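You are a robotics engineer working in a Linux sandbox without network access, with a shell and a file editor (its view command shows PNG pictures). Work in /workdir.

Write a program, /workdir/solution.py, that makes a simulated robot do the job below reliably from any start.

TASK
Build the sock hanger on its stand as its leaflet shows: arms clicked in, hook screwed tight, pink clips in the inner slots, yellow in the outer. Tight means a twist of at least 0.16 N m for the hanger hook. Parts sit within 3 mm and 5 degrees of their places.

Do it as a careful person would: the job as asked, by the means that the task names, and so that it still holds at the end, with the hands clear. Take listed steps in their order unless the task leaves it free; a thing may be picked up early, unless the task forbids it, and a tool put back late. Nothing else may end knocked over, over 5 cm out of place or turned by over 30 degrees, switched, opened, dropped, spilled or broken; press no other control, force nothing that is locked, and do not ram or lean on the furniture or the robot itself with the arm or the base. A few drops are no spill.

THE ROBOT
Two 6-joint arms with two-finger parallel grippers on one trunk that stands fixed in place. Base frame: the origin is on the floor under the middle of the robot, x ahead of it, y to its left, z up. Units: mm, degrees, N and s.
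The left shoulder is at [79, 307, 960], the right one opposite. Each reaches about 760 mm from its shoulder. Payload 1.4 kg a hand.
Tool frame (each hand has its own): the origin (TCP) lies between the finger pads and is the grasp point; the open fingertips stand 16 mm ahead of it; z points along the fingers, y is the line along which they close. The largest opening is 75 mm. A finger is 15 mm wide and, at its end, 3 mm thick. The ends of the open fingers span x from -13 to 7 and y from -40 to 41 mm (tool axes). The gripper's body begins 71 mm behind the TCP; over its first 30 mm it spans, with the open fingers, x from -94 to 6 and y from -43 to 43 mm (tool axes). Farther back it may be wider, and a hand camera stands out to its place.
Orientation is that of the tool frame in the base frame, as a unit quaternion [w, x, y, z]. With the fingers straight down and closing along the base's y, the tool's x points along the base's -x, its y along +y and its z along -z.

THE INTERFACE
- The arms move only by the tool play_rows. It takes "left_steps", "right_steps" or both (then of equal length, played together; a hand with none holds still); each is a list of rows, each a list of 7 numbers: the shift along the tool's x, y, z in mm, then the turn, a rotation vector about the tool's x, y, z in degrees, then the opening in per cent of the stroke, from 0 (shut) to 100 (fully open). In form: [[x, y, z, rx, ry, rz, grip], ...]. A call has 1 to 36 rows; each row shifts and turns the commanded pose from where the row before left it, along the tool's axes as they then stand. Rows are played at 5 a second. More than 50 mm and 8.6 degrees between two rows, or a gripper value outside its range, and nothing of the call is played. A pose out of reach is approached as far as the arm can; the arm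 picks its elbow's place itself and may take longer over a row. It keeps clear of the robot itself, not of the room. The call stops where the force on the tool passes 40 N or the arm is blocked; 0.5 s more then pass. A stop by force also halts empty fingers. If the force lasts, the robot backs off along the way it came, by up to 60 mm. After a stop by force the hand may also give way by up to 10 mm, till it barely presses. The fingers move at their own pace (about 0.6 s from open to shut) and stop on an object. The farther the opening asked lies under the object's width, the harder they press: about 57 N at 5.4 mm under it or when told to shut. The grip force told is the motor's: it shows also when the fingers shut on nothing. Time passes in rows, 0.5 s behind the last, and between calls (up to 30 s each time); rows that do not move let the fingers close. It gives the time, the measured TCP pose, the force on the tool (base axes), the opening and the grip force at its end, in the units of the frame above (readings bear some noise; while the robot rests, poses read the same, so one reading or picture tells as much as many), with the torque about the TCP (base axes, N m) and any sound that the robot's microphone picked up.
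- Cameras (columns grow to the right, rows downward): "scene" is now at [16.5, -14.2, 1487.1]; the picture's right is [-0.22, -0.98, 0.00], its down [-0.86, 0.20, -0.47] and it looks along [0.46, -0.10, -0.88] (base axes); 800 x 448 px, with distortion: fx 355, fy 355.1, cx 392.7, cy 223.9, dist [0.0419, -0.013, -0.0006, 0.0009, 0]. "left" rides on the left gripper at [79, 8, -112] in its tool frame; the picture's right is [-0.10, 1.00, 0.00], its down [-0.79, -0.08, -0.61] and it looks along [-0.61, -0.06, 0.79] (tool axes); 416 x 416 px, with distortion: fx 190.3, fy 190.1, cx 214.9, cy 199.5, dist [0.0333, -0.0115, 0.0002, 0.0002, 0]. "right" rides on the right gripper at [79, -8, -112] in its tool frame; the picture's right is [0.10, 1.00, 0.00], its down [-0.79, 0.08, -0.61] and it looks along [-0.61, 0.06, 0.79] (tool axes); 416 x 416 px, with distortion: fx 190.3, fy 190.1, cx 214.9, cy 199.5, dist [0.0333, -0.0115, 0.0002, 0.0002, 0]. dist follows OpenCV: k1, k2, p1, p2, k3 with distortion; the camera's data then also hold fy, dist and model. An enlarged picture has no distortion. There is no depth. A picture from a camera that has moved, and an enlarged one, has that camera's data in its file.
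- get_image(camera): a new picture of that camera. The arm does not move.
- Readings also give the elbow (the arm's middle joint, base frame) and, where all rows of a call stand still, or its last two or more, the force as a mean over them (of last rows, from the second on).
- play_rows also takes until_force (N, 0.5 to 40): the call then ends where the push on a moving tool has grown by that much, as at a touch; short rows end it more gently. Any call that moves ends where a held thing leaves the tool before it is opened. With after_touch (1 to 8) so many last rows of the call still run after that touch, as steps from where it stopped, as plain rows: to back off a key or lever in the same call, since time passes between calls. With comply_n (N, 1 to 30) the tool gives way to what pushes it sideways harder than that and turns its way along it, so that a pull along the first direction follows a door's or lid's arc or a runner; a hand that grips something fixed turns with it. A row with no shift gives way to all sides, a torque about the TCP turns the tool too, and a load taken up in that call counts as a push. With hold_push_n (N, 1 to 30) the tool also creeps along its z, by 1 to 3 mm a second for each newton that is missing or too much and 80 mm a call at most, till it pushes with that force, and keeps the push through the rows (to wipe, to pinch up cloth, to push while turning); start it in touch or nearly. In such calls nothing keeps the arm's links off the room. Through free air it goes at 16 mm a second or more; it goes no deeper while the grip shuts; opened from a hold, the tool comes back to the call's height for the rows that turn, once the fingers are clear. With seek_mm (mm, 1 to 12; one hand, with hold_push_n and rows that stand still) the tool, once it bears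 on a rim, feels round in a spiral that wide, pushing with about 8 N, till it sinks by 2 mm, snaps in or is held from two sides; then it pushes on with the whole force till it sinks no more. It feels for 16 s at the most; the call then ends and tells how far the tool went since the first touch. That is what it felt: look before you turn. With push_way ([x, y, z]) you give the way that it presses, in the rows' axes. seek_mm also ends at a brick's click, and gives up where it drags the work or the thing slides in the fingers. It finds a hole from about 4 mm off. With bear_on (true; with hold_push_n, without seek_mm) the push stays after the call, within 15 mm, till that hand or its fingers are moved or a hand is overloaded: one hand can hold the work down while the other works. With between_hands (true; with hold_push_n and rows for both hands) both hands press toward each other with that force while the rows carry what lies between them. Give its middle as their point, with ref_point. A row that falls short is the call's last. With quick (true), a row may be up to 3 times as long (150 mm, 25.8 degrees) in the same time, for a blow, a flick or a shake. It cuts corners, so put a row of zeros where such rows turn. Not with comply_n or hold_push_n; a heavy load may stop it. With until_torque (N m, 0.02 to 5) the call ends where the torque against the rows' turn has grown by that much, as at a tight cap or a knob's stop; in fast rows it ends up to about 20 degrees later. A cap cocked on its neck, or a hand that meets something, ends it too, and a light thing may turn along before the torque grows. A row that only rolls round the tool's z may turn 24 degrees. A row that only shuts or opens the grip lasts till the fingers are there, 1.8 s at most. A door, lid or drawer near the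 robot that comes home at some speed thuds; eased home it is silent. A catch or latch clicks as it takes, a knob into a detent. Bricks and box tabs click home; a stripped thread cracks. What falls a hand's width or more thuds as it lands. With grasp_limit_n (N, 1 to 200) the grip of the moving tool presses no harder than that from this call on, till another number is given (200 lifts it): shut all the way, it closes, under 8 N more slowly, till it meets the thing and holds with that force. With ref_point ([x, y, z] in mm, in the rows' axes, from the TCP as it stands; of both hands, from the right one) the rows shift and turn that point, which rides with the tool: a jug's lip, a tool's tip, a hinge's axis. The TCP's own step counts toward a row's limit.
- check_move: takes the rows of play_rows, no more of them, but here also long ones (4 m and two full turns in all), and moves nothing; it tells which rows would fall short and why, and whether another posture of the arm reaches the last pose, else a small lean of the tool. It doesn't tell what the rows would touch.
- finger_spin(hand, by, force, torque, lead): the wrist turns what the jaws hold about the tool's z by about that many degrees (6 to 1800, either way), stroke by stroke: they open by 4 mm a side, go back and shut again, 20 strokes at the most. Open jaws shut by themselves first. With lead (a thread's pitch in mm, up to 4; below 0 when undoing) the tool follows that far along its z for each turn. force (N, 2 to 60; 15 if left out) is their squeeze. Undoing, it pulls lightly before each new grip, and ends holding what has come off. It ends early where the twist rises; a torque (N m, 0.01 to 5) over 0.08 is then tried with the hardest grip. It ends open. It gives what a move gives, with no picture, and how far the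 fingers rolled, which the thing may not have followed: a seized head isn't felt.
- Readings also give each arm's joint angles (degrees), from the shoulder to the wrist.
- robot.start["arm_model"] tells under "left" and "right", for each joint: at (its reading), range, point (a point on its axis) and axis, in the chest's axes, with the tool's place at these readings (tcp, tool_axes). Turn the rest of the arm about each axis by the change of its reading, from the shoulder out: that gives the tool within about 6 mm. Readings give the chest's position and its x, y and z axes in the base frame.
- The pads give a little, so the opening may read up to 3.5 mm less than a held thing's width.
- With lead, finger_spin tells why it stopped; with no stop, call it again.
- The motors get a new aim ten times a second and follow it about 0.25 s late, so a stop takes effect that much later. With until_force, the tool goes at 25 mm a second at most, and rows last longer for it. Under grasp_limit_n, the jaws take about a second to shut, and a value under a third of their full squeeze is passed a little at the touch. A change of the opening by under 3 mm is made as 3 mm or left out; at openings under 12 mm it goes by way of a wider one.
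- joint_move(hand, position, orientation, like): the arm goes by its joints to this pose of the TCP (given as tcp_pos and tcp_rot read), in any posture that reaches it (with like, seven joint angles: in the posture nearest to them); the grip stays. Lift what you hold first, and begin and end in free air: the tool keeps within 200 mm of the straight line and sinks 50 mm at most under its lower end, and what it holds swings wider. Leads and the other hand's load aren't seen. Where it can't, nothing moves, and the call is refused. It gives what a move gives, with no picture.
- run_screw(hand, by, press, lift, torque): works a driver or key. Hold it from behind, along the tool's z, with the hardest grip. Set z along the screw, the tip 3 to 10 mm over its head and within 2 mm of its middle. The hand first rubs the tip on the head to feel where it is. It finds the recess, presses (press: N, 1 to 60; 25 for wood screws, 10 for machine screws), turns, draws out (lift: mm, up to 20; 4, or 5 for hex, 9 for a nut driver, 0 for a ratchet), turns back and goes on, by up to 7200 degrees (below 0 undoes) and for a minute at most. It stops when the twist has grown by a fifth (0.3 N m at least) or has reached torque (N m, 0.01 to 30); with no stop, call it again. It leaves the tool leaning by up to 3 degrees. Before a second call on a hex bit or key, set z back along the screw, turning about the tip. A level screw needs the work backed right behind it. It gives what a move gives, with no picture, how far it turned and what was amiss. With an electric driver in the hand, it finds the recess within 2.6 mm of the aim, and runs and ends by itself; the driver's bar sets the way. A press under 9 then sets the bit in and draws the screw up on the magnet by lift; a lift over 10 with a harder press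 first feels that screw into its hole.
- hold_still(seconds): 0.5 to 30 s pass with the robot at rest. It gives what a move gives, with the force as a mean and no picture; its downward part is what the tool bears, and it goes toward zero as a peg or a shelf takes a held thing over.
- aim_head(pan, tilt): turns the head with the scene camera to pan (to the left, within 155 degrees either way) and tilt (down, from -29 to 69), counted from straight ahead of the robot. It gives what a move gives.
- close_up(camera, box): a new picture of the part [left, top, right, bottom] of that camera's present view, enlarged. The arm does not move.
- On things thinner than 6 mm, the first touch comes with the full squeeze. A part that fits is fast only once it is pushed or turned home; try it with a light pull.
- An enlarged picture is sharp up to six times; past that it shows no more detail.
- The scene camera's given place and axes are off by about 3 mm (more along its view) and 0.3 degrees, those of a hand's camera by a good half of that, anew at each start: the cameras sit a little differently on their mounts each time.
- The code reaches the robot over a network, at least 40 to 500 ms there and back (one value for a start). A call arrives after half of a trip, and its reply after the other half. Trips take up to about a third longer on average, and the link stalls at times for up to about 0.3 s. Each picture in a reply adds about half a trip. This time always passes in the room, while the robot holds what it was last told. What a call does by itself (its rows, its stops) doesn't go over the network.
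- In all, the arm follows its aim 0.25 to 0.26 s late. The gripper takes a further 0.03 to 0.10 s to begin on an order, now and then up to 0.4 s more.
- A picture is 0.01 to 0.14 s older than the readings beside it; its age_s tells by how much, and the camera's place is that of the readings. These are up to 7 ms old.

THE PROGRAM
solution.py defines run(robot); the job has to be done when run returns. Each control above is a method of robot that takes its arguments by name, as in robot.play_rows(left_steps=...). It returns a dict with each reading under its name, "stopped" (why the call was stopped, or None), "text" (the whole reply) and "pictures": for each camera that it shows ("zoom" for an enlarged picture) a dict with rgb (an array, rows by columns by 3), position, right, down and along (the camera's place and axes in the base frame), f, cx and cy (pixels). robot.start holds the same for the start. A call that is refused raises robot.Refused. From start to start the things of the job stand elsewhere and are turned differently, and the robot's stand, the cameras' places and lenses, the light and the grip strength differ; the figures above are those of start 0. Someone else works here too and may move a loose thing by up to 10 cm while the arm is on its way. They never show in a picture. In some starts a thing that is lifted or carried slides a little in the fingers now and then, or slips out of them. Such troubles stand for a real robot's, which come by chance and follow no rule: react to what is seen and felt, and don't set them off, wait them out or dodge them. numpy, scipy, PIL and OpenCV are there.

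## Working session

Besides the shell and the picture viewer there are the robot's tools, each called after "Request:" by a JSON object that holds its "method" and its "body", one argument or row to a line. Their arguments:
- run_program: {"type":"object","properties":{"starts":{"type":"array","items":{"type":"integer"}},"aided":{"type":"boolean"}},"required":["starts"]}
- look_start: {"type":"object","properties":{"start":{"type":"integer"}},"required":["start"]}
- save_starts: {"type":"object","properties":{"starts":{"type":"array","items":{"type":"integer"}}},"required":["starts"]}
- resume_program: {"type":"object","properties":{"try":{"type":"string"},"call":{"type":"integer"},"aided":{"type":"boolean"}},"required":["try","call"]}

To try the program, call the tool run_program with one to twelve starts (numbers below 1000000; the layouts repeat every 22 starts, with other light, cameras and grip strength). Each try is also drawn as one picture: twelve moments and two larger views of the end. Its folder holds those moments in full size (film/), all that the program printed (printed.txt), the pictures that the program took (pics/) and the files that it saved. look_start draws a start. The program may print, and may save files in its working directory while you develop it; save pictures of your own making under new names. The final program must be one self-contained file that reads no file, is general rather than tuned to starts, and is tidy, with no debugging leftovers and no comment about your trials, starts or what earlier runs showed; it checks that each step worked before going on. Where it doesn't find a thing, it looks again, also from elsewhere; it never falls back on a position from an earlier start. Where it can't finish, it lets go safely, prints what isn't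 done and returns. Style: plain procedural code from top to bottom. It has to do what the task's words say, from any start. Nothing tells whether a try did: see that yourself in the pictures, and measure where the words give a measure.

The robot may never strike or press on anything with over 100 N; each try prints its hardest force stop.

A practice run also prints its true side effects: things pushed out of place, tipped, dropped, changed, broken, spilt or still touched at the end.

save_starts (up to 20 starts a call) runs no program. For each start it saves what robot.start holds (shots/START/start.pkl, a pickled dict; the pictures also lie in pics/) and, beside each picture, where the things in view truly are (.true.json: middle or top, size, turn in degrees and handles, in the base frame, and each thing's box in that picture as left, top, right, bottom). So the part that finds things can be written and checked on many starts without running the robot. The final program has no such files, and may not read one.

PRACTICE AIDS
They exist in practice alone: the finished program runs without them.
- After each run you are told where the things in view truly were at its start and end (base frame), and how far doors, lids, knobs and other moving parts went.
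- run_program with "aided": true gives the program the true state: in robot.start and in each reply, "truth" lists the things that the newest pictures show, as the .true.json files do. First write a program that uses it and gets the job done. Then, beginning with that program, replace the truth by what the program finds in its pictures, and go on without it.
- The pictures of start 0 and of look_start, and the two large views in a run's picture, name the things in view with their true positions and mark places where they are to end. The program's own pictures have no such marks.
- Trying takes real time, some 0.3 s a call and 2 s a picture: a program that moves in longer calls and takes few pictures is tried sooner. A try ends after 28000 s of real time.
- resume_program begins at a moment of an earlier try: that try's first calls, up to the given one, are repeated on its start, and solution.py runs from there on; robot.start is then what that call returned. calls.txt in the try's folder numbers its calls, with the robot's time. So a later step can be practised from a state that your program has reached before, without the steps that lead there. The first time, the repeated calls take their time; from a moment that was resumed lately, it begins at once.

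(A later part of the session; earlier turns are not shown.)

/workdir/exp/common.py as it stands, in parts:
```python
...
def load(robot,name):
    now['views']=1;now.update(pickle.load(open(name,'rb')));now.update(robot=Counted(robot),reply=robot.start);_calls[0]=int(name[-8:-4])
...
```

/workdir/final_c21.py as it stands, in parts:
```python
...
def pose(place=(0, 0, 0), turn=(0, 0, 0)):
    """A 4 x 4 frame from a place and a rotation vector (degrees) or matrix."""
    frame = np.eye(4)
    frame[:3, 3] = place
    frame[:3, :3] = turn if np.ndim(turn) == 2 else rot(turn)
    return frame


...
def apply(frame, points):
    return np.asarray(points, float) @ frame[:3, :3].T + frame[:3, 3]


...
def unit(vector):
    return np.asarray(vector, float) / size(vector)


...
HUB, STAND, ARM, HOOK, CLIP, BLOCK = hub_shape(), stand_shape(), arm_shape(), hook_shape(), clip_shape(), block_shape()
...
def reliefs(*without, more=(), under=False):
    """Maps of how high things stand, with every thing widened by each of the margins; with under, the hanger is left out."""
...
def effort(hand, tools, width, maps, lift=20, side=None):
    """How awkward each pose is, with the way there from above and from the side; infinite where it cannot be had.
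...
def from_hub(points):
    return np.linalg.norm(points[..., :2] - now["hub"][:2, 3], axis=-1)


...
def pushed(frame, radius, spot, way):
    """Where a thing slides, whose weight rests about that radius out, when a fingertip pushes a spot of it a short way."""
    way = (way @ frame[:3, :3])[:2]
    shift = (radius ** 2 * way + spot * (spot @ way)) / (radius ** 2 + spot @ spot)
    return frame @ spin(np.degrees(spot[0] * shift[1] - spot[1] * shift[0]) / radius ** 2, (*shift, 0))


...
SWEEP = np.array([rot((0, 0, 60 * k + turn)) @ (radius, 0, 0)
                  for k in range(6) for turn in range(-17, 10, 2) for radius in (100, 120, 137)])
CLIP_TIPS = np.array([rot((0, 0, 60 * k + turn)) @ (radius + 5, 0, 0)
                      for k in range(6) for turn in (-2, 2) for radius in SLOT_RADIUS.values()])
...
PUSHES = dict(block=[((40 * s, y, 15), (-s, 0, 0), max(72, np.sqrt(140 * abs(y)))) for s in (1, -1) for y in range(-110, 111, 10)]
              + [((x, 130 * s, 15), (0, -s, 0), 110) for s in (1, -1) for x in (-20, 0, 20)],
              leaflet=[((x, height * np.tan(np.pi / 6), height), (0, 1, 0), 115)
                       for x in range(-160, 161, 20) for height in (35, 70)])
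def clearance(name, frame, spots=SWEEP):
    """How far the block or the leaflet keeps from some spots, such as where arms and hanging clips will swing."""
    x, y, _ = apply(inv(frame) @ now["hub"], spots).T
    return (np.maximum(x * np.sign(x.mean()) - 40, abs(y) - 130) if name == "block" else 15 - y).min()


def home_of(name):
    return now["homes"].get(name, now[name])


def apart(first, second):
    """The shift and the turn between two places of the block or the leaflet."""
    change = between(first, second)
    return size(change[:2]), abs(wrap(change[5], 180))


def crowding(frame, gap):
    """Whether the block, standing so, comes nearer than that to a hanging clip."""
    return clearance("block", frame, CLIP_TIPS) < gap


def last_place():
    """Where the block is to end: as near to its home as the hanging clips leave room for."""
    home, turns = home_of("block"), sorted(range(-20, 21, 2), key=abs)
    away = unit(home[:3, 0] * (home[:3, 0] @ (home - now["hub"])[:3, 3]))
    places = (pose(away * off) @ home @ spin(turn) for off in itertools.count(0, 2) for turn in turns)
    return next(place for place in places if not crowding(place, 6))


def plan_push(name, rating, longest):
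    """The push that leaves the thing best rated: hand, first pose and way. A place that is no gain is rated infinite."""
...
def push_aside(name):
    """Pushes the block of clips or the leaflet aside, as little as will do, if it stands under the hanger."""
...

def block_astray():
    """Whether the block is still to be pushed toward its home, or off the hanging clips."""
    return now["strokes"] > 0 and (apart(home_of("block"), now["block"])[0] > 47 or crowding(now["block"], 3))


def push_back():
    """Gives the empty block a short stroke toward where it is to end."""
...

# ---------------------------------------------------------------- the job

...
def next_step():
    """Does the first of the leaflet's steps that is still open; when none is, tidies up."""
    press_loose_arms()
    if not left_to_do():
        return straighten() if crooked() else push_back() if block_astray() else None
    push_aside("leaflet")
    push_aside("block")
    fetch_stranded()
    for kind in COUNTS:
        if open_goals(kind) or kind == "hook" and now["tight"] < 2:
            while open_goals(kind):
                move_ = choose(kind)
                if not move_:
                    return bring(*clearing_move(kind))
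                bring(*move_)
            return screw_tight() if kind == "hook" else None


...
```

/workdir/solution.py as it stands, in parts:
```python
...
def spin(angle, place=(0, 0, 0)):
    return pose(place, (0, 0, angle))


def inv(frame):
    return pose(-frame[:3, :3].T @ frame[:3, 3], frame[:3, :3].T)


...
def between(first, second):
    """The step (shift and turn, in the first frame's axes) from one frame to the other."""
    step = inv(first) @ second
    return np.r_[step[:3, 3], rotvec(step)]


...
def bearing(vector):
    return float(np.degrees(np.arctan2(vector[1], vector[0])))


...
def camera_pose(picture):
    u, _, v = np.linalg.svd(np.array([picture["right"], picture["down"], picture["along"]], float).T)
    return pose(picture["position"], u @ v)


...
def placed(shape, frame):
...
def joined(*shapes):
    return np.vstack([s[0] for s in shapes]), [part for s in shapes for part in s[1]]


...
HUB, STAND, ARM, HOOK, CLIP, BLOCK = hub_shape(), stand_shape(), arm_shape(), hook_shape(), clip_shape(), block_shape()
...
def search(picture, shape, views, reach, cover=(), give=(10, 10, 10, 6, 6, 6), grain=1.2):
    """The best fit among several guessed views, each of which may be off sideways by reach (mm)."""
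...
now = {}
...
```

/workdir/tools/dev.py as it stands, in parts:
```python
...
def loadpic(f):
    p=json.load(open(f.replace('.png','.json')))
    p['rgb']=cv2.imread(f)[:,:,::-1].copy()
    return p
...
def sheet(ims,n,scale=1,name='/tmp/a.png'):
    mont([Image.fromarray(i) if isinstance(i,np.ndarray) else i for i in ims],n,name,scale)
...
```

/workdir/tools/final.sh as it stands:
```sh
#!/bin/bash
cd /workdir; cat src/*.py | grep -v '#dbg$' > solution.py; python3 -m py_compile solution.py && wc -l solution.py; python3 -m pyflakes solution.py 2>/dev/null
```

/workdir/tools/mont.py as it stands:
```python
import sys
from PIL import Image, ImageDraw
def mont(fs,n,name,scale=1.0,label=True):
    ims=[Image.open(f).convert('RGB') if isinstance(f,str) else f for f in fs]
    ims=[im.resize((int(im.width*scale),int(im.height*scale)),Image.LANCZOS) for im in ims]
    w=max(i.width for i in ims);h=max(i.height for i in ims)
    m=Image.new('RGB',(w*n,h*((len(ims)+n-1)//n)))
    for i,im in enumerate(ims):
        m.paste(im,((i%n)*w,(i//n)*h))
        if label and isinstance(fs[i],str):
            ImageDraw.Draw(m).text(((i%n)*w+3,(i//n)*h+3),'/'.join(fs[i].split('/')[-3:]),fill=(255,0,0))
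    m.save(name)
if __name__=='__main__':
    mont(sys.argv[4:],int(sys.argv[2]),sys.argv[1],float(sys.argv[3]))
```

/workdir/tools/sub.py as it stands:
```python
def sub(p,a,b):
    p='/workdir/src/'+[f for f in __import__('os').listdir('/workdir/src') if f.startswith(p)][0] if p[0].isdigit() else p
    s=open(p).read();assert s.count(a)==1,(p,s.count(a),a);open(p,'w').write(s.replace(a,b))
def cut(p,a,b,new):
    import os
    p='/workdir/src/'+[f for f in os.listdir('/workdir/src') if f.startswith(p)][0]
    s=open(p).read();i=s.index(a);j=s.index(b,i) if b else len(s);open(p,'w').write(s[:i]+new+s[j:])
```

```bash
cd /workdir; cat > /tmp/b206.py <<'E'
exec(open('/workdir/tools/dev.py').read())
_p=print
def print(*a):pass
def park(h):pass
def look_again(s):pass
d='runs/067_start206/pics/'
now.clear();now.update(pickle.load(open('runs/062_start162/sv1036.pkl','rb')));now['askew']=[]
first=next(s for s in (pickle.load(open(f,'rb')) for f in sorted(glob.glob('runs/062_start162/sv*.pkl'))) if 'clutter' in s)
home=first['block'];_p('home',home[:3,3].round(),bearing(home[:3,0]),'hub',now['hub'][:3,3].round())
ns=sorted(int(f.split('/')[-1].split('_')[0]) for f in glob.glob(d+'*_scene.png'));_p(ns)
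whole=joined(HUB,*[placed(ARM,spin(60*k)) for k in range(6)])
out=[]
for n in ns[-5:]:
    p=loadpic(d+'%d_zoom.png'%(n+5));q=loadpic(d+'%d_zoom.png'%(n+8))
    best=None
    for m in (n+5,n+4,n+8,n+7):
        p=loadpic(d+'%d_zoom.png'%m);C=camera_pose(p)
        f=search(p,whole,[inv(C)@now['hub']@spin(t) for t in range(-4,5,2)],20,(),(10,10,10,1,1,3))
        if best is None or f['share']*f['count']>best[0]:best=(f['share']*f['count'],m,f,C)
    _,m,f,C=best
    _p(n,m,round(f['share'],2),f['count'],between(inv(C)@now['hub'],f['view']).round(1))
ims=[loadpic(d+'%d_zoom.png'%(n+k))['rgb'] for n in ns[-4:-1] for k in (5,8)]
sheet(ims,2,0.8)
E
time python3 /tmp/b206.py; grep -n '"block"\|block=' solution.py | head -8
```

```text
home [ 481. -246.  723.] -103.20331908220244 hub [ 509. -124.  810.]
[0, 10, 51, 73, 90, 107, 372, 630, 840, 1034, 1056, 1076, 1096, 1106]
1034 1039 0.78 2463 [3.5 8.6 4.4 0.3 0.3 5.1]
1056 1061 0.79 2618 [ 3.8  8.7  4.3  0.2  0.3 -0.5]
1076 1081 0.79 2618 [ 3.8  8.7  4.3  0.2  0.3 -0.5]
1096 1101 0.79 2618 [ 3.8  8.7  4.3  0.2  0.3 -0.5]
1106 1111 0.79 2618 [ 3.8  8.7  4.3  0.2  0.3 -0.5]
454:           block=kit_entry(BLOCK, (0, 0, 0), [(0, 0, 1)], 3.5))
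937:    things = [dict(kind="block", frame=now["block"]), *now["things"], *now["built"].values(), *more]
1027:    return joined(placed(BLOCK, now["block"]), placed(HUB, hanger()), *shapes)[1]
1127:    shifts = range(-48, 49, 8) if kind == "block" else (0,)
1133:            cover = [part @ eye for part in around(picture["camera"], ground)] if kind != "block" else []
1147:    blur, reach, step = dict(arm=(4, 32, 8), hook=(5, 14, 15), block=(16, 70, 4)).get(kind, (3, 22, 10))
1154:        if share > (0.66 if kind == "block" else 0.6) and not (picture["camera"] == "scene" and missed(frame)):
1325:    block = next(find_lying(picture, small, filled, area, "block", KIT["block"]["rests"], 15), None)
real	0m10.575s
user	0m10.836s
sys	0m0.198s
```

View /tmp/a.png

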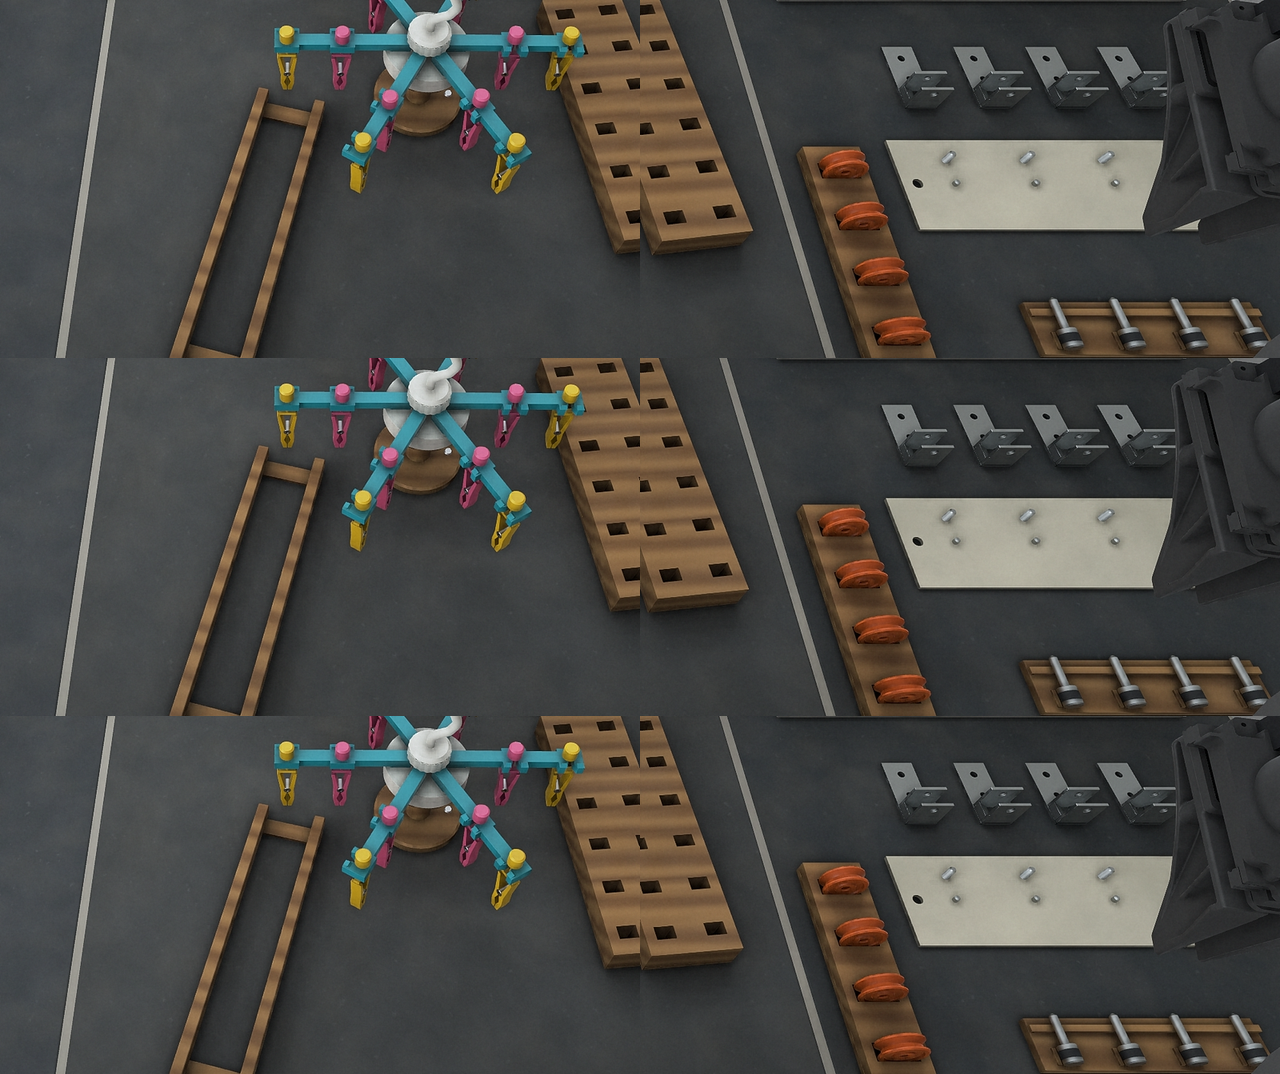

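```bash
cd /workdir; cat > /tmp/b206.py <<'E'
exec(open('/workdir/tools/dev.py').read())
_p=print
def print(*a):pass
d='runs/067_start206/pics/'
now.clear();now.update(pickle.load(open('runs/062_start162/sv1036.pkl','rb')));now['askew']=[]
first=next(s for s in (pickle.load(open(f,'rb')) for f in sorted(glob.glob('runs/062_start162/sv*.pkl'))) if 'clutter' in s)
home=first['block'];now['homes']=dict(block=home);now['twist']=0
whole=joined(HUB,*[placed(ARM,spin(60*k)) for k in range(6)])
p=loadpic(d+'1061_zoom.png');C=camera_pose(p)
f=search(p,whole,[inv(C)@now['hub']@spin(t) for t in range(-4,5,2)],20,(),(10,10,10,1,1,3))
C=now['hub']@spin(-0.5)@inv(f['view'])
Fs=[]
for n in (1061,1081,1101):
    p=loadpic(d+'%d_zoom.png'%n)
    g=search(p,BLOCK,[inv(C)@home@spin(t,(x,y,0)) for t in (0,5,10,15,20,25) for x in (45,60,75) for y in (-22,0,22)],12,placed(whole,f['view'])[1],(10,10,1,.3,.3,3))
    F=C@g['view'];b=between(home,F);F=home@spin(b[5],(*b[:2],0));Fs.append(F)
    _p(n,round(g['share'],2),g['count'],b.round(1),apart(home,F),'gap',clearance('block',F,CLIP_TIPS).round(1))
goal=last_place();_p('goal',between(home,goal).round(1),clearance('block',goal,CLIP_TIPS))
_p('clips in block frame',apply(inv(Fs[-1])@now['hub'],CLIP_TIPS)[:,:2].round().tolist())
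_p('sweep gap at home',clearance('block',home),'tips',clearance('block',home,CLIP_TIPS))
pickle.dump(Fs,open('/tmp/Fs.pkl','wb'))
def shove(*a):_p('  shove',now.get('plan',(0,0))[:2],between(home,now['plan'][2]).round(1))
for F in Fs:
    now.update(block=F,strokes=12);push_back();_p(now['strokes'])
E
time python3 /tmp/b206.py
```

```text
1061 0.97 845 [60.6 17.9 -3.8  0.   0.  20.2] (63.196693653994444, np.float64(20.161950652011214)) gap 10.8
1081 0.98 851 [58.4 18.  -4.3  0.1  0.1 19.5] (61.122485010749344, np.float64(19.543885637848575)) gap 9.1
1101 0.97 876 [55.5 16.4 -2.8 -0.1  0.1 18.5] (57.86870503416555, np.float64(18.5170856192058)) gap 6.5
goal [ 44.   0.  -0.  -0.   0. -14.] 6.543179676543403
clips in block frame [[-208.0, 117.0], [-227.0, 162.0], [-213.0, 114.0], [-235.0, 158.0], [-257.0, 52.0], [-305.0, 58.0], [-257.0, 47.0], [-306.0, 49.0], [-225.0, -22.0], [-255.0, -62.0], [-221.0, -26.0], [-247.0, -67.0], [-145.0, -33.0], [-126.0, -78.0], [-140.0, -30.0], [-118.0, -74.0], [-96.0, 32.0], [-47.0, 26.0], [-95.0, 38.0], [-46.0, 35.0], [-127.0, 107.0], [-98.0, 146.0], [-132.0, 110.0], [-105.0, 151.0]]
sweep gap at home -51.99556102201768 tips -42.46263746823489
  shove ((-40, 90, 15), 40) [85.6 21.2  0.   0.  -0.  10.7]
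11
  shove ((40, -50, 15), 5) [54.5 17.5  0.   0.  -0.  18.3]
11
  shove ((-40, 90, 15), 15) [65.2 17.2  0.   0.  -0.  15. ]
11
real	0m13.629s
user	0m14.117s
sys	0m0.142s
```

```bash
cd /workdir; cat > /tmp/b206b.py <<'E'
exec(open('/workdir/tools/dev.py').read())
_p=print
def print(*a):pass
d='runs/067_start206/pics/'
now.clear();now.update(pickle.load(open('runs/062_start162/sv1036.pkl','rb')));now['askew']=[]
first=next(s for s in (pickle.load(open(f,'rb')) for f in sorted(glob.glob('runs/062_start162/sv*.pkl'))) if 'clutter' in s)
home=first['block'];now['homes']=dict(block=home);now['twist']=0
whole=joined(HUB,*[placed(ARM,spin(60*k)) for k in range(6)])
p=loadpic(d+'1061_zoom.png');C=camera_pose(p)
f=search(p,whole,[inv(C)@now['hub']@spin(t) for t in range(-4,5,2)],20,(),(10,10,10,1,1,3))
C=now['hub']@spin(-0.5)@inv(f['view']);ims=[]
for n in (56,78,95,112):
    p=loadpic(d+'%d_zoom.png'%n)
    g=search(p,BLOCK,[inv(C)@home@spin(t,(x,y,0)) for t in (-10,-5,0,5,10,15,20,25) for x in (0,15,30,45,60,75) for y in (-8,14)],12,(),(10,10,1,.3,.3,3))
    F=C@g['view'];b=between(home,F);F=home@spin(b[5],(*b[:2],0))
    _p(n,round(g['share'],2),g['count'],b.round(1),'sweep',clearance('block',F).round(1),'gap',clearance('block',F,CLIP_TIPS).round(1));ims.append(p['rgb'])
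sheet(ims,2,0.7)
for f in sorted(glob.glob('runs/062_start162/sv*.pkl')):
    s=pickle.load(open(f,'rb'))
    if 'block' in s:_p(f[-10:],between(home,s['block']).round(1),clearance('block',s['block']).round(1))
for t in range(-25,26,5):
    x=next(x for x in range(0,120) if clearance('block',home@spin(t)@pose((x,0,0)))>=3);x2=next(x for x in range(0,120) if clearance('block',home@spin(t)@pose((x,0,0)),CLIP_TIPS)>=6);_p('turn',t,'sweep needs',x,'tips need',x2)
E
time python3 /tmp/b206b.py & python3 tools/back.py 062_start162 062_start164 & wait; cp /tmp/a.png /tmp/a0.png; sed -n 40,110p runs/067_start206/calls.txt | grep -v close_up | tr '\n' ';'
```

```text
062_start162 0.92 r49/23/-14 r68/21/7 | r94/9/47 r61/4/15 r53/5/13 r49/7/9 r43/9/4
062_start162 1.08 r57/20/-3 r64/17/5 | r91/9/44 r56/2/12 r72/7/30 r58/12/14 r50/13/13 r48/13/11 r46/14/9
062_start164 0.92 r50/23/-32 r109/23/6 | r96/18/12 l85/13/9 l84/12/9 r72/6/9 r69/5/9 r65/4/6
062_start164 1.08 r58/20/-27 r103/20/5 | r88/15/10 r77/11/5 l78/10/5
41 57.1 s play_rows;42 57.2 s get_image;52 70.9 s play_rows;53 78.8 s play_rows;54 81.0 s play_rows;55 82.4 s play_rows;56 87.6 s play_rows;57 89.4 s play_rows;58 97.3 s play_rows;59 98.5 s play_rows;60 98.6 s get_image;70 115.9 s play_rows;71 117.3 s play_rows;72 119.1 s play_rows;73 120.9 s play_rows;74 128.2 s play_rows;75 128.2 s get_image;85 145.1 s play_rows;86 146.5 s play_rows;87 148.3 s play_rows;88 150.1 s play_rows;89 157.4 s play_rows;90 157.5 s get_image;100 175.4 s play_rows;101 176.4 s play_rows;103 178.1 s play_rows;105 179.5 s play_rows;106 180.5 s play_rows;107 181.5 s play_rows;108 182.5 s play_rows;109 183.5 s play_rows;110 185.1 s play_rows;Traceback (most recent call last):
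  File "/tmp/b206b.py", line 13, in <module>
    p=loadpic(d+'%d_zoom.png'%n)
  File "<string>", line 8, in loadpic
FileNotFoundError: [Errno 2] No such file or directory: 'runs/067_start206/pics/56_zoom.json'

real	0m4.979s
user	0m4.777s
sys	0m0.124s
```

```bash
cd /workdir; ls runs/067_start206/pics | grep png | sort -n | head -50 | tr '\n' ' '; python3 - <<'E'
s=open('/tmp/b206b.py').read()
s=s.replace("for n in (56,78,95,112):\n    p=loadpic(d+'%d_zoom.png'%n)","zs=sorted(int(f.split('/')[-1].split('_')[0]) for f in glob.glob(d+'*_zoom.png'))\nref=loadpic(d+'1061_zoom.png')\nfor n in [z for z in zs if z<125 and np.allclose(loadpic(d+'%d_zoom.png'%z)['along'],ref['along'],atol=.02)]:\n    p=loadpic(d+'%d_zoom.png'%n)").replace("sheet(ims,2,0.7)","ims and sheet(ims,2,0.7)")
open('/tmp/b206b.py','w').write(s)
E
python3 /tmp/b206b.py
```

```text
000_left.png 000_right.png 000_scene.png 002_zoom.png 006_zoom.png 010_scene.png 011_zoom.png 013_zoom.png 014_zoom.png 017_zoom.png 019_zoom.png 021_zoom.png 024_zoom.png 026_zoom.png 029_zoom.png 033_zoom.png 034_zoom.png 036_zoom.png 038_zoom.png 041_zoom.png 043_zoom.png 046_zoom.png 048_zoom.png 051_scene.png 052_zoom.png 053_zoom.png 054_zoom.png 055_zoom.png 056_zoom.png 057_zoom.png 058_zoom.png 059_zoom.png 060_zoom.png 073_scene.png 074_zoom.png 075_zoom.png 076_zoom.png 077_zoom.png 078_zoom.png 079_zoom.png 080_zoom.png 081_zoom.png 082_zoom.png 090_scene.png 091_zoom.png 092_zoom.png 093_zoom.png 094_zoom.png 095_zoom.png 096_zoom.png Traceback (most recent call last):
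  File "/tmp/b206b.py", line 14, in <module>
    for n in [z for z in zs if z<125 and np.allclose(loadpic(d+'%d_zoom.png'%z)['along'],ref['along'],atol=.02)]:
                                                     ~~~~~~~^^^^^^^^^^^^^^^^^^^
  File "<string>", line 8, in loadpic
FileNotFoundError: [Errno 2] No such file or directory: 'runs/067_start206/pics/2_zoom.json'
```

```bash
cd /workdir; python3 - <<'E'
s=open('/tmp/b206b.py').read()
i=s.index("zs=sorted");j=s.index("    g=search(p,BLOCK")
s=s[:i]+"for n in (56,78,95,112):\n    p=loadpic(d+'%03d_zoom.png'%n)\n"+s[j:]
open('/tmp/b206b.py','w').write(s)
E
python3 /tmp/b206b.py
```

```text
56 0.78 1194 [-0.1  3.8 -6.2  0.2  0.2  0.1] sweep -52.1 gap -42.6
78 0.9 967 [55.  14.9 -3.2 -0.  -0.1 22.3] sweep -4.8 gap 3.1
95 0.89 941 [57.1 14.1 -0.3 -0.3 -0.3 21.2] sweep -2.1 gap 5.5
112 0.9 918 [60.3 15.9 -1.  -0.2 -0.2 20. ] sweep 2.4 gap 9.9
sv0069.pkl [0. 0. 0. 0. 0. 0.] -52.0
sv0087.pkl [  24.8    2.1   -0.5    0.6    0.1 -170.6] -29.4
sv0149.pkl [60.1 13.8 -3.   0.4 -0.5 17.9] 2.5
sv0172.pkl [60.5 15.1 -5.   0.7 -0.4 17.9] 3.2
sv0361.pkl [60.1 13.6 -2.7  0.4 -0.4 17.8] 2.5
sv0606.pkl [  60.3   14.2   -3.7    0.6    0.7 -162.1] 2.9
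sv0815.pkl [60.5 15.1 -5.   0.7 -0.4 17.9] 3.3
sv1014.pkl [59.7 12.8 -1.4  0.2 -0.4 17.8] 2.1
sv1036.pkl [  59.7   12.8   -1.5    0.4    0.3 -162.2] 2.3
turn -25 sweep needs 64 tips need 56
turn -20 sweep needs 57 tips need 47
turn -15 sweep needs 57 tips need 42
turn -10 sweep needs 57 tips need 44
turn -5 sweep needs 56 tips need 47
turn 0 sweep needs 55 tips need 49
turn 5 sweep needs 56 tips need 51
turn 10 sweep needs 57 tips need 53
turn 15 sweep needs 60 tips need 56
turn 20 sweep needs 63 tips need 59
turn 25 sweep needs 67 tips need 61
```

```bash
cd /workdir; cat > tools/back2.py <<'E'
exec(open('/workdir/tools/dev.py').read())
_p=print
def print(*a):pass
def survey():pass
rng=np.random.default_rng(0)
def push_aside2(name,w,longest):
    goal=last_place()
    def rating(frame):
        gap,(off,turn)=clearance(name,frame),apart(goal,frame)
        return max(0,6-gap)*2+off/2+turn*w if gap>clearance(name,now[name])+2 else np.inf
    for _ in range(8):
        push=plan_push(name,rating,longest) if clearance(name,now[name])<1 else ()
        if not push:break
        now['homes'][name]=home_of(name);shove(*push)
ALL=PUSHES['block']
for run in sys.argv[1:]:
  fs=sorted(glob.glob(f'runs/{run}/sv*.pkl'))
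  first=next(s for s in (pickle.load(open(f,'rb')) for f in fs) if 'clutter' in s);last=pickle.load(open(fs[-1],'rb'))
  for w,longest in ((1/3,95),(1,95),(1,45),(1,30)):
   for R in (0.92,1.08):
    now.clear();now.update(first);now['homes']={};home=now['block'];log=[];PUSHES['block']=ALL
    def shove(hand,first,way):
        spot,d,_=now['plan'];F=now['block'];old=F;d=max(0,d+rng.normal(0,2))
        for _ in range(8):F=pushed(F,R*max(65,np.sqrt(140*abs(spot[1]))),np.array(spot[:2]),d/8*unit(way))
        now['things']=[dict(t,frame=F@inv(old)@t['frame']) if t['site']=='hole' else t for t in now['things']]
        now['block']=F;log.append('%s(%d,%d)%d/%+d/%d'%(hand[0],*spot[:2],apart(home,F)[0],between(home,F)[5],clearance('block',F,*spots)))
    spots=();push_aside2('block',w,longest);F=now['block'];homes=now['homes'];log.append('|')
    if not homes:break
    now.clear();now.update(last);now.update(homes=homes,block=F,strokes=12);spots=(CLIP_TIPS,)
    PUSHES['block']=[p for p in ALL if not(p[0][0]==-40 and p[0][1]>0)]
    while block_astray():push_back()
    _p(run,round(w,1),longest,R,*log,flush=True)
E
export OMP_NUM_THREADS=1 OPENBLAS_NUM_THREADS=1; (timeout 70 python3 tools/back2.py 062_start162 > /tmp/a.txt 2>&1 & timeout 70 python3 tools/back2.py 062_start164 > /tmp/b.txt 2>&1; wait); cat /tmp/a.txt /tmp/b.txt
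```

```text
062_start162 0.3 95 0.92 r(-40,-110)49/+23/-14 r(-40,10)68/+21/7 | r(40,-50)59/+17/8 r(40,-80)56/+16/6
062_start162 0.3 95 1.08 r(-40,-110)55/+19/-4 r(-40,20)65/+17/7 | r(40,-60)56/+14/6
062_start162 1 95 0.92 r(-40,-110)49/+23/-14 r(-40,20)67/+19/6 | r(40,-60)61/+17/10 r(40,-40)58/+16/8 r(40,-100)55/+15/6
062_start162 1 95 1.08 r(-40,-110)53/+18/-5 r(-40,20)67/+16/10 | r(40,-70)58/+13/9 r(40,-40)55/+12/7
062_start162 1 45 0.92 r(-40,-100)24/+11/-29 l(-40,-30)57/+23/-4 r(-40,40)66/+20/6 | r(40,-90)59/+17/8 r(40,-110)56/+16/6
062_start162 1 45 1.08 r(-40,-100)30/+10/-23 r(-40,-30)63/+19/4 | r(40,-40)58/+18/7
062_start162 1 30 0.92 l(-40,-80)20/+8/-33 l(-40,-40)44/+17/-14 r(-40,10)62/+15/5 | r(40,-40)59/+14/10 r(40,-40)56/+13/7
062_start162 1 30 1.08 l(-40,-80)21/+6/-31 l(-40,-40)44/+13/-11 r(-40,0)64/+13/8 | r(40,-50)56/+11/8 r(40,-100)52/+10/5
062_start164 0.3 95 0.92 r(-40,90)53/-25/-31 |
062_start164 0.3 95 1.08 r(-40,90)60/-21/-27 r(-40,0)106/-21/7 | r(40,90)86/-14/9 l(40,70)76/-11/5 l(20,-130)78/-10/8 l(40,40)72/-8/6
062_start164 1 95 0.92 r(-40,90)54/-25/-30 |
062_start164 1 95 1.08 r(-40,90)59/-20/-27 r(-40,0)101/-20/3 | r(40,80)88/-16/8 r(40,80)81/-14/5 l(20,-130)83/-13/5
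062_start164 1 45 0.92 r(-40,50)32/-13/-47 r(-40,20)71/-23/-30 r(-40,0)110/-23/8 | r(40,70)97/-18/13 r(40,90)89/-14/11 l(20,-130)88/-13/11 r(40,50)75/-8/10 r(40,40)71/-6/9 r(40,50)65/-4/6
062_start164 1 45 1.08 r(-40,50)34/-10/-44 r(-40,50)46/-14/-33 r(-40,10)87/-18/-6 l(-40,-90)97/-15/9 | r(40,90)73/-7/9 l(20,-130)70/-6/9 r(40,60)67/-5/8
062_start164 1 30 0.92 r(-40,50)22/-9/-55 r(-40,50)43/-17/-37 r(-40,10)67/-20/-29 r(-40,0)97/-20/0 l(-40,-90)104/-17/11 | r(40,100)79/-6/15 l(20,-130)73/-4/14 r(40,50)70/-3/11 r(40,50)66/-2/8
062_start164 1 30 1.08 r(-40,50)25/-7/-52 r(-40,50)51/-15/-34 r(-40,10)78/-18/-15 l(-40,-90)99/-11/17 | r(40,100)70/-1/8 l(0,-130)66/-1/8
```

```bash
cd /workdir; python3 - <<'E'
import sys;sys.path.insert(0,'tools')
from sub import *
sub('80','''def block_astray():''','''def turn_block():
    """Turns the block that was pushed aside toward the way it is to end, before the hanger's arms bar its inner side."""
    goal, home = last_place(), home_of("block")

    def rating(frame):
        off, turn = apart(goal, frame)
        return turn + off / 5 if turn < apart(goal, now["block"])[1] - 3 and clearance("block", frame) > 1 else np.inf

    for _ in range(3):
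        needed = apart(home, goal)[0] < 47 < apart(home, now["block"])[0] and apart(goal, now["block"])[1] > 20
        push = plan_push("block", rating, 45) if needed and not now["built"] else ()
        if not push:
            break
        shove(*push)
        survey()


def block_astray():''')
sub('80','''    push_aside("block")
''','''    push_aside("block")
    turn_block()
''')
s=open('tools/back2.py').read()
s=s.replace("for w,longest in ((1/3,95),(1,95),(1,45),(1,30)):","for w,longest in ((1/3,95),)*2:").replace("push_aside2('block',w,longest);","push_aside('block');log.append('/');turn_block();").replace("for R in (0.92,1.08)","for R in (0.95,1.08)")
s=s.replace("log.append('%s(%d,%d)%d/%+d/%d'%(hand[0],","log.append('%s[%.1f](%d,%d)%d/%+d/%d'%(hand[0],eff,").replace("        spot,d,_=now['plan'];","        eff=effort(hand,first[None],0,reliefs(),60)[0];spot,d,_=now['plan'];")
open('tools/back3.py','w').write(s)
E
export OMP_NUM_THREADS=1 OPENBLAS_NUM_THREADS=1; (timeout 60 python3 tools/back3.py 062_start162 > /tmp/a.txt 2>&1 & timeout 60 python3 tools/back3.py 059_start140 056_start118 > /tmp/b.txt 2>&1; wait); cat /tmp/a.txt /tmp/b.txt
```

```text
062_start162 0.3 95 0.95 r[1.0](-40,-110)50/+22/-12 r[1.0](-40,10)69/+20/9 / r[1.0](40,-110)57/+15/1 r[1.0](-40,50)69/+11/14 r[1.0](40,-100)55/+5/2 | r[1.0](40,-40)51/+3/5
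062_start162 0.3 95 1.08 r[1.0](-40,-110)57/+20/-3 r[1.0](-40,50)67/+17/8 / r[1.0](40,-80)57/+14/1 r[1.0](-40,20)74/+11/19 r[1.2](40,-110)53/+4/1 | r[1.0](40,-80)50/+3/5
062_start162 0.3 95 0.95 r[1.0](-40,-110)48/+21/-13 r[1.0](-40,10)67/+19/7 / r[1.0](-40,50)98/+6/45 r[1.0](40,-40)66/-6/8 | r[3.0](20,130)58/-7/19 r[1.0](40,-90)50/-10/11 r[1.0](40,-40)46/-12/7
062_start162 0.3 95 1.08 r[1.0](-40,-110)57/+20/-3 r[1.0](-40,50)65/+17/6 / r[1.0](-40,50)102/+5/50 | r[1.0](40,-40)68/-5/24 r[1.0](40,-70)55/-9/9 r[2.4](20,130)45/-10/7
059_start140 0.3 95 0.95 l[1.0](40,80)43/+18/-16 r[1.0](40,-10)67/+15/9 / r[1.0](40,-50)101/+2/47 | r[1.0](-40,0)57/+2/11 r[3.0](40,-100)70/-3/26 r[1.0](-40,0)54/-3/10 r[1.4](-20,-130)51/-4/9 r[1.0](40,-100)58/-6/17 r[1.0](-40,0)54/-6/14
059_start140 0.3 95 1.08 l[1.0](40,80)45/+15/-11 r[1.0](40,-10)64/+13/7 / r[1.0](40,-50)95/+3/41 | r[1.0](-40,0)65/+3/19 r[1.0](40,-100)77/+0/33 r[1.0](-40,0)60/+0/15 r[1.0](40,-90)68/-3/25 r[1.0](-40,0)59/-3/16 r[1.0](-40,0)55/-3/12 r[1.1](-20,-130)53/-3/11 r[1.0](40,-100)61/-5/20 r[1.0](-40,0)56/-5/15
059_start140 0.3 95 0.95 l[1.0](40,80)44/+19/-15 r[1.0](40,-10)63/+17/4 / r[1.0](40,-50)75/+12/19 r[1.0](-40,80)55/+4/0 | r[3.0](40,-100)74/-3/30 r[1.0](-40,0)61/-3/17 r[1.4](-20,-130)58/-4/16 r[1.0](-40,0)54/-4/12
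059_start140 0.3 95 1.08 l[1.0](40,80)47/+16/-10 r[1.0](40,-10)60/+14/3 / r[4.0](40,-50)95/+3/41 | r[1.0](-40,0)60/+3/14 r[1.0](40,-110)76/-1/32 r[1.0](-40,0)56/-1/12 r[1.0](40,-90)65/-4/23 r[1.0](-40,0)57/-4/14 r[1.1](-20,-130)55/-5/14
056_start118 0.3 95 0.95 r[1.1](-40,-90)55/+24/-8 r[1.0](-40,40)70/+19/11 / r[1.0](-40,30)106/+6/54 | r[1.0](40,-40)70/-7/25 r[3.4](20,130)61/-8/23 r[1.0](40,-40)49/-13/11 r[1.0](40,70)45/-12/7
056_start118 0.3 95 1.08 r[1.1](-40,-90)60/+20/0 r[1.0](-40,50)70/+17/12 / r[1.0](40,-40)54/+13/0 r[1.0](-40,10)92/+9/39 r[1.0](-40,50)129/-2/76 | r[1.0](40,-70)99/-12/53 r[1.0](40,10)66/-9/17
056_start118 0.3 95 0.95 r[1.1](-40,-90)55/+24/-8 r[1.0](-40,40)68/+19/9 / r[1.0](-40,50)85/+13/30 r[1.0](-40,50)119/+0/66 | r[1.0](40,-20)79/-10/34 r[1.0](40,0)60/-10/12 r[3.7](20,130)49/-11/11 r[1.0](40,-50)47/-12/8 r[1.0](20,130)46/-12/8
056_start118 0.3 95 1.08 r[1.1](-40,-90)59/+20/0 r[1.0](-40,50)70/+17/12 / r[1.0](40,-40)58/+13/3 r[4.0](-40,50)94/+2/42 | r[1.0](40,-30)57/-8/13 r[2.0](20,130)50/-9/12 r[1.0](40,-40)44/-11/6
```

```bash
cd /workdir; python3 - <<'E'
import sys;sys.path.insert(0,'tools')
from sub import *
cut('80','def turn_block():','# ---------------------------------------------------------------- the job','''def block_miss(goal, frame):
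    return np.hypot(*np.multiply(apart(goal, frame), (1, 3)))


def stroke_toward(goal, spots):
    """Gives the block a short stroke toward a place, clear of some spots. Tells whether there was one that helps."""
    def rating(frame):
        gain = block_miss(goal, frame) < block_miss(goal, now["block"]) - 1.5 or clearance("block", now["block"], spots) < 3
        return block_miss(goal, frame) if gain and clearance("block", frame, spots) >= 6 else np.inf

    push = plan_push("block", rating, 45)
    if push:
        shove(*push)
    return bool(push)


def park_block():
    """Lines the block that was pushed aside up with where it is to end, before the hanger's arms bar its inner side."""
    home, goal = home_of("block"), last_place()
    if now["built"] or not apart(home, goal)[0] < 47 < apart(home, now["block"])[0]:
        return
    away = unit(goal[:3, 0] * (goal[:3, 0] @ (goal - now["hub"])[:3, 3]))
    place = next(place for place in (pose(away * off) @ goal for off in itertools.count()) if clearance("block", place) >= 10)
    for _ in range(7):
        if block_miss(place, now["block"]) < 20 and clearance("block", now["block"]) >= 1 or not stroke_toward(place, SWEEP):
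            break
        survey()


def block_astray():
    """Whether the block is still to be pushed toward its home, or off the hanging clips."""
    return now["strokes"] > 0 and (apart(home_of("block"), now["block"])[0] > 47 or crowding(now["block"], 3))


def push_back():
    """Gives the empty block a stroke toward where it is to end."""
    now["strokes"] -= 1
    if not stroke_toward(last_place(), CLIP_TIPS):
        now["strokes"] = 0


''')
sub('80','    turn_block()\n','    park_block()\n')
s=open('tools/back3.py').read().replace('turn_block()','park_block()')
s=s.replace("PUSHES['block']=[p for p in ALL if not(p[0][0]==-40 and p[0][1]>0)]","PUSHES['block']=[p for p in ALL if not(abs(p[0][0])==40 and (lambda q:q[0]>F[0,3] and from_hub(q)<from_hub(apply(F,(-p[0][0],*p[0][1:]))))(apply(F,p[0])))]")
open('tools/back3.py','w').write(s)
E
export OMP_NUM_THREADS=1 OPENBLAS_NUM_THREADS=1; (timeout 60 python3 tools/back3.py 062_start162 > /tmp/a.txt 2>&1 & timeout 60 python3 tools/back3.py 059_start140 056_start118 > /tmp/b.txt 2>&1; wait); cat /tmp/a.txt /tmp/b.txt
```

```text
062_start162 0.3 95 0.95 r[1.0](-40,-110)50/+22/-12 r[1.0](-40,10)69/+20/9 / r[1.0](-40,50)104/+6/51 r[1.0](40,-50)72/-6/13 r[1.0](-40,50)81/-10/21 r[1.0](40,-40)74/-13/10 | r[2.6](20,130)61/-14/25 r[1.0](40,10)45/-12/8
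062_start162 0.3 95 1.08 r[1.0](-40,-110)55/+19/-4 r[1.0](-40,20)62/+18/3 / r[4.0](-40,50)89/+9/35 r[1.0](40,-80)59/+0/5 r[1.0](-40,80)75/-5/20 r[1.0](40,-110)64/-9/7 r[1.0](-40,50)73/-12/15 | r[1.0](40,0)56/-12/13 r[1.2](20,130)50/-13/12 r[1.0](40,-40)47/-14/9
062_start162 0.3 95 0.95 r[1.0](-40,-110)50/+22/-12 r[1.0](-40,20)71/+18/12 / r[1.0](-40,50)104/+4/52 r[1.0](40,-40)69/-9/8 r[1.0](-40,50)77/-13/16 | r[1.0](40,10)59/-11/13 r[2.1](20,130)49/-12/11 r[1.0](40,-40)45/-13/8
062_start162 0.3 95 1.08 r[1.0](-40,-110)55/+19/-4 r[1.0](-40,20)63/+17/4 / r[1.0](-40,50)97/+7/44 r[1.0](40,-40)61/-4/5 r[1.0](-40,50)78/-10/21 r[1.0](40,-30)70/-12/11 | r[1.4](20,130)64/-12/26 r[1.0](40,-10)48/-14/11 r[1.0](40,110)45/-13/7
059_start140 0.3 95 0.95 l[1.0](40,80)43/+18/-16 r[1.0](40,-10)67/+15/9 / r[1.0](40,-50)101/+2/47 r[1.0](-40,50)71/-10/7 | r[2.6](-20,-130)59/-12/21 r[1.0](-40,-10)49/-10/10 r[1.0](-40,-110)45/-9/5
059_start140 0.3 95 1.08 l[1.0](40,80)48/+16/-9 r[1.0](40,-10)61/+15/4 / r[4.0](40,-50)91/+6/37 r[1.0](-40,90)63/-3/7 r[1.0](40,-50)77/-8/20 r[1.0](-40,0)72/-8/15 | r[1.0](-40,0)59/-8/14 r[1.4](-20,-130)53/-8/13 r[1.0](-40,40)50/-9/10 r[1.0](-40,110)48/-10/8
059_start140 0.3 95 0.95 l[1.0](40,80)43/+18/-16 r[1.0](40,-10)68/+15/10 / r[1.0](40,-50)102/+1/48 r[1.0](-40,40)74/-10/11 | r[2.8](-20,-130)62/-11/24 r[1.0](-40,-10)54/-10/15 l[1.0](-20,130)54/-10/14 r[1.0](-40,-70)49/-8/9 r[1.0](-40,50)46/-9/6
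059_start140 0.3 95 1.08 l[1.0](40,80)46/+15/-11 r[1.0](40,-10)64/+13/7 / r[1.0](40,-50)94/+4/41 r[1.0](-40,80)65/-5/7 r[1.0](40,-50)74/-8/15 | r[1.0](-40,0)60/-8/15 r[1.5](-20,-130)54/-9/14 r[1.0](-40,40)49/-10/9 r[1.0](-40,-110)45/-9/6
056_start118 0.3 95 0.95 r[1.1](-40,-90)55/+24/-8 r[1.0](-40,40)66/+20/6 / r[1.0](-40,30)104/+7/51 r[1.0](40,10)78/+10/25 r[1.1](40,-110)60/+2/7 r[3.1](-40,90)81/-6/27 r[1.0](40,-40)68/-12/10 | r[1.0](40,20)53/-8/10 r[1.6](20,130)47/-9/8 r[1.0](40,-90)44/-10/5
056_start118 0.3 95 1.08 r[1.1](-40,-90)60/+20/0 r[1.0](-40,50)70/+17/12 / r[4.0](-40,50)109/+5/57 r[1.0](40,10)85/+7/33 r[1.0](-40,90)110/+0/58 r[5.9](40,-90)81/-10/23 r[1.0](40,0)74/-10/15 | r[1.0](40,0)61/-10/15 r[2.5](20,130)52/-11/14 r[1.0](40,-40)50/-11/12 r[1.0](40,-40)45/-12/8
056_start118 0.3 95 0.95 r[1.1](-40,-90)55/+24/-8 r[1.0](-40,40)68/+20/9 / r[4.0](-40,50)100/+7/48 r[1.0](40,10)82/+9/29 r[4.8](40,-80)61/+0/8 r[1.0](-40,80)77/-6/23 r[1.0](40,-90)65/-12/5 | r[1.6](20,130)58/-12/20 r[1.0](40,50)49/-9/11 r[1.0](40,-40)46/-11/8
056_start118 0.3 95 1.08 r[1.1](-40,-90)62/+21/1 / r[1.0](-40,50)92/+12/38 r[1.0](-40,90)119/+3/67 r[3.0](40,20)100/+7/47 r[1.0](40,10)80/+9/27 r[1.1](40,-110)58/+1/6 r[2.4](-40,90)85/-7/31 r[1.0](40,-40)70/-11/13 | r[1.0](40,10)53/-10/11 r[1.3](20,130)48/-10/10 r[1.0](40,-40)46/-11/7
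```

```bash
cd /workdir; python3 - <<'E'
import sys;sys.path.insert(0,'tools')
from sub import *
sub('80','''not stroke_toward(place, SWEEP):
            break
        survey()
''','''not stroke_toward(place, SWEEP):
            break
        survey()
    push_aside("block")
''')
E
export OMP_NUM_THREADS=1 OPENBLAS_NUM_THREADS=1; (timeout 25 python3 tools/back3.py 062_start164 > /tmp/a.txt 2>&1 & timeout 25 python3 tools/back3.py 062_start155 062_start161 062_start154 > /tmp/b.txt 2>&1; wait); cat /tmp/a.txt /tmp/b.txt; tools/final.sh; python3 tools/lint.py; diff final_c21.py solution.py; cp solution.py final_c22.py; rm -rf src_c22; cp -r src src_c22
```

```text
062_start164 0.3 95 0.95 r[2.4](-40,90)52/-23/-31 r[1.0](-40,0)111/-23/9 / | r[1.0](40,110)91/-14/14 l[1.0](40,80)82/-10/11 l[1.0](20,-130)80/-9/11 r[1.0](40,90)70/-5/10 r[1.0](40,50)64/-3/5
062_start164 0.3 95 1.08 r[2.4](-40,90)58/-20/-27 r[3.0](-40,0)101/-20/4 / | r[1.0](40,80)89/-16/9 r[1.0](40,110)78/-12/5 l[1.0](20,-130)81/-11/10 r[1.0](40,80)77/-10/8 l[1.0](40,40)73/-9/7
062_start161 0.3 95 0.95 l[1.0](-40,40)8/-2/5 / |
062_start161 0.3 95 1.08 l[1.0](-40,40)8/-2/4 / |
062_start161 0.3 95 0.95 l[1.0](-40,40)9/-3/7 / |
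062_start161 0.3 95 1.08 l[1.0](-40,40)8/-2/5 / |
2466 solution.py
unused {'run'}
long []
blank3 []
2297,2304c2297,2298
< def block_astray():
<     """Whether the block is still to be pushed toward its home, or off the hanging clips."""
<     return now["strokes"] > 0 and (apart(home_of("block"), now["block"])[0] > 47 or crowding(now["block"], 3))
< 
< 
< def push_back():
<     """Gives the empty block a short stroke toward where it is to end."""
<     goal = last_place()
---
> def block_miss(goal, frame):
>     return np.hypot(*np.multiply(apart(goal, frame), (1, 3)))
2306,2307d2299
<     def miss(frame):
<         return np.hypot(*np.multiply(apart(goal, frame), (1, 3)))
2308a2301,2302
> def stroke_toward(goal, spots):
>     """Gives the block a short stroke toward a place, clear of some spots. Tells whether there was one that helps."""
2310,2311c2304,2305
<         gain = miss(frame) < miss(now["block"]) - 1.5 or crowding(now["block"], 3)
<         return miss(frame) if gain and not crowding(frame, 6) else np.inf
---
>         gain = block_miss(goal, frame) < block_miss(goal, now["block"]) - 1.5 or clearance("block", now["block"], spots) < 3
>         return block_miss(goal, frame) if gain and clearance("block", frame, spots) >= 6 else np.inf
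2314d2307
<     now["strokes"] = now["strokes"] - 1 if push else 0
2316a2310,2336
>     return bool(push)
> 
> 
> def park_block():
>     """Lines the block that was pushed aside up with where it is to end, before the hanger's arms bar its inner side."""
>     home, goal = home_of("block"), last_place()
>     if now["built"] or not apart(home, goal)[0] < 47 < apart(home, now["block"])[0]:
>         return
>     away = unit(goal[:3, 0] * (goal[:3, 0] @ (goal - now["hub"])[:3, 3]))
>     place = next(place for place in (pose(away * off) @ goal for off in itertools.count()) if clearance("block", place) >= 10)
>     for _ in range(7):
>         if block_miss(place, now["block"]) < 20 and clearance("block", now["block"]) >= 1 or not stroke_toward(place, SWEEP):
>             break
>         survey()
>     push_aside("block")
> 
> 
> def block_astray():
>     """Whether the block is still to be pushed toward its home, or off the hanging clips."""
>     return now["strokes"] > 0 and (apart(home_of("block"), now["block"])[0] > 47 or crowding(now["block"], 3))
> 
> 
> def push_back():
>     """Gives the empty block a stroke toward where it is to end."""
>     now["strokes"] -= 1
>     if not stroke_toward(last_place(), CLIP_TIPS):
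>         now["strokes"] = 0
2392a2413
>     park_block()
```

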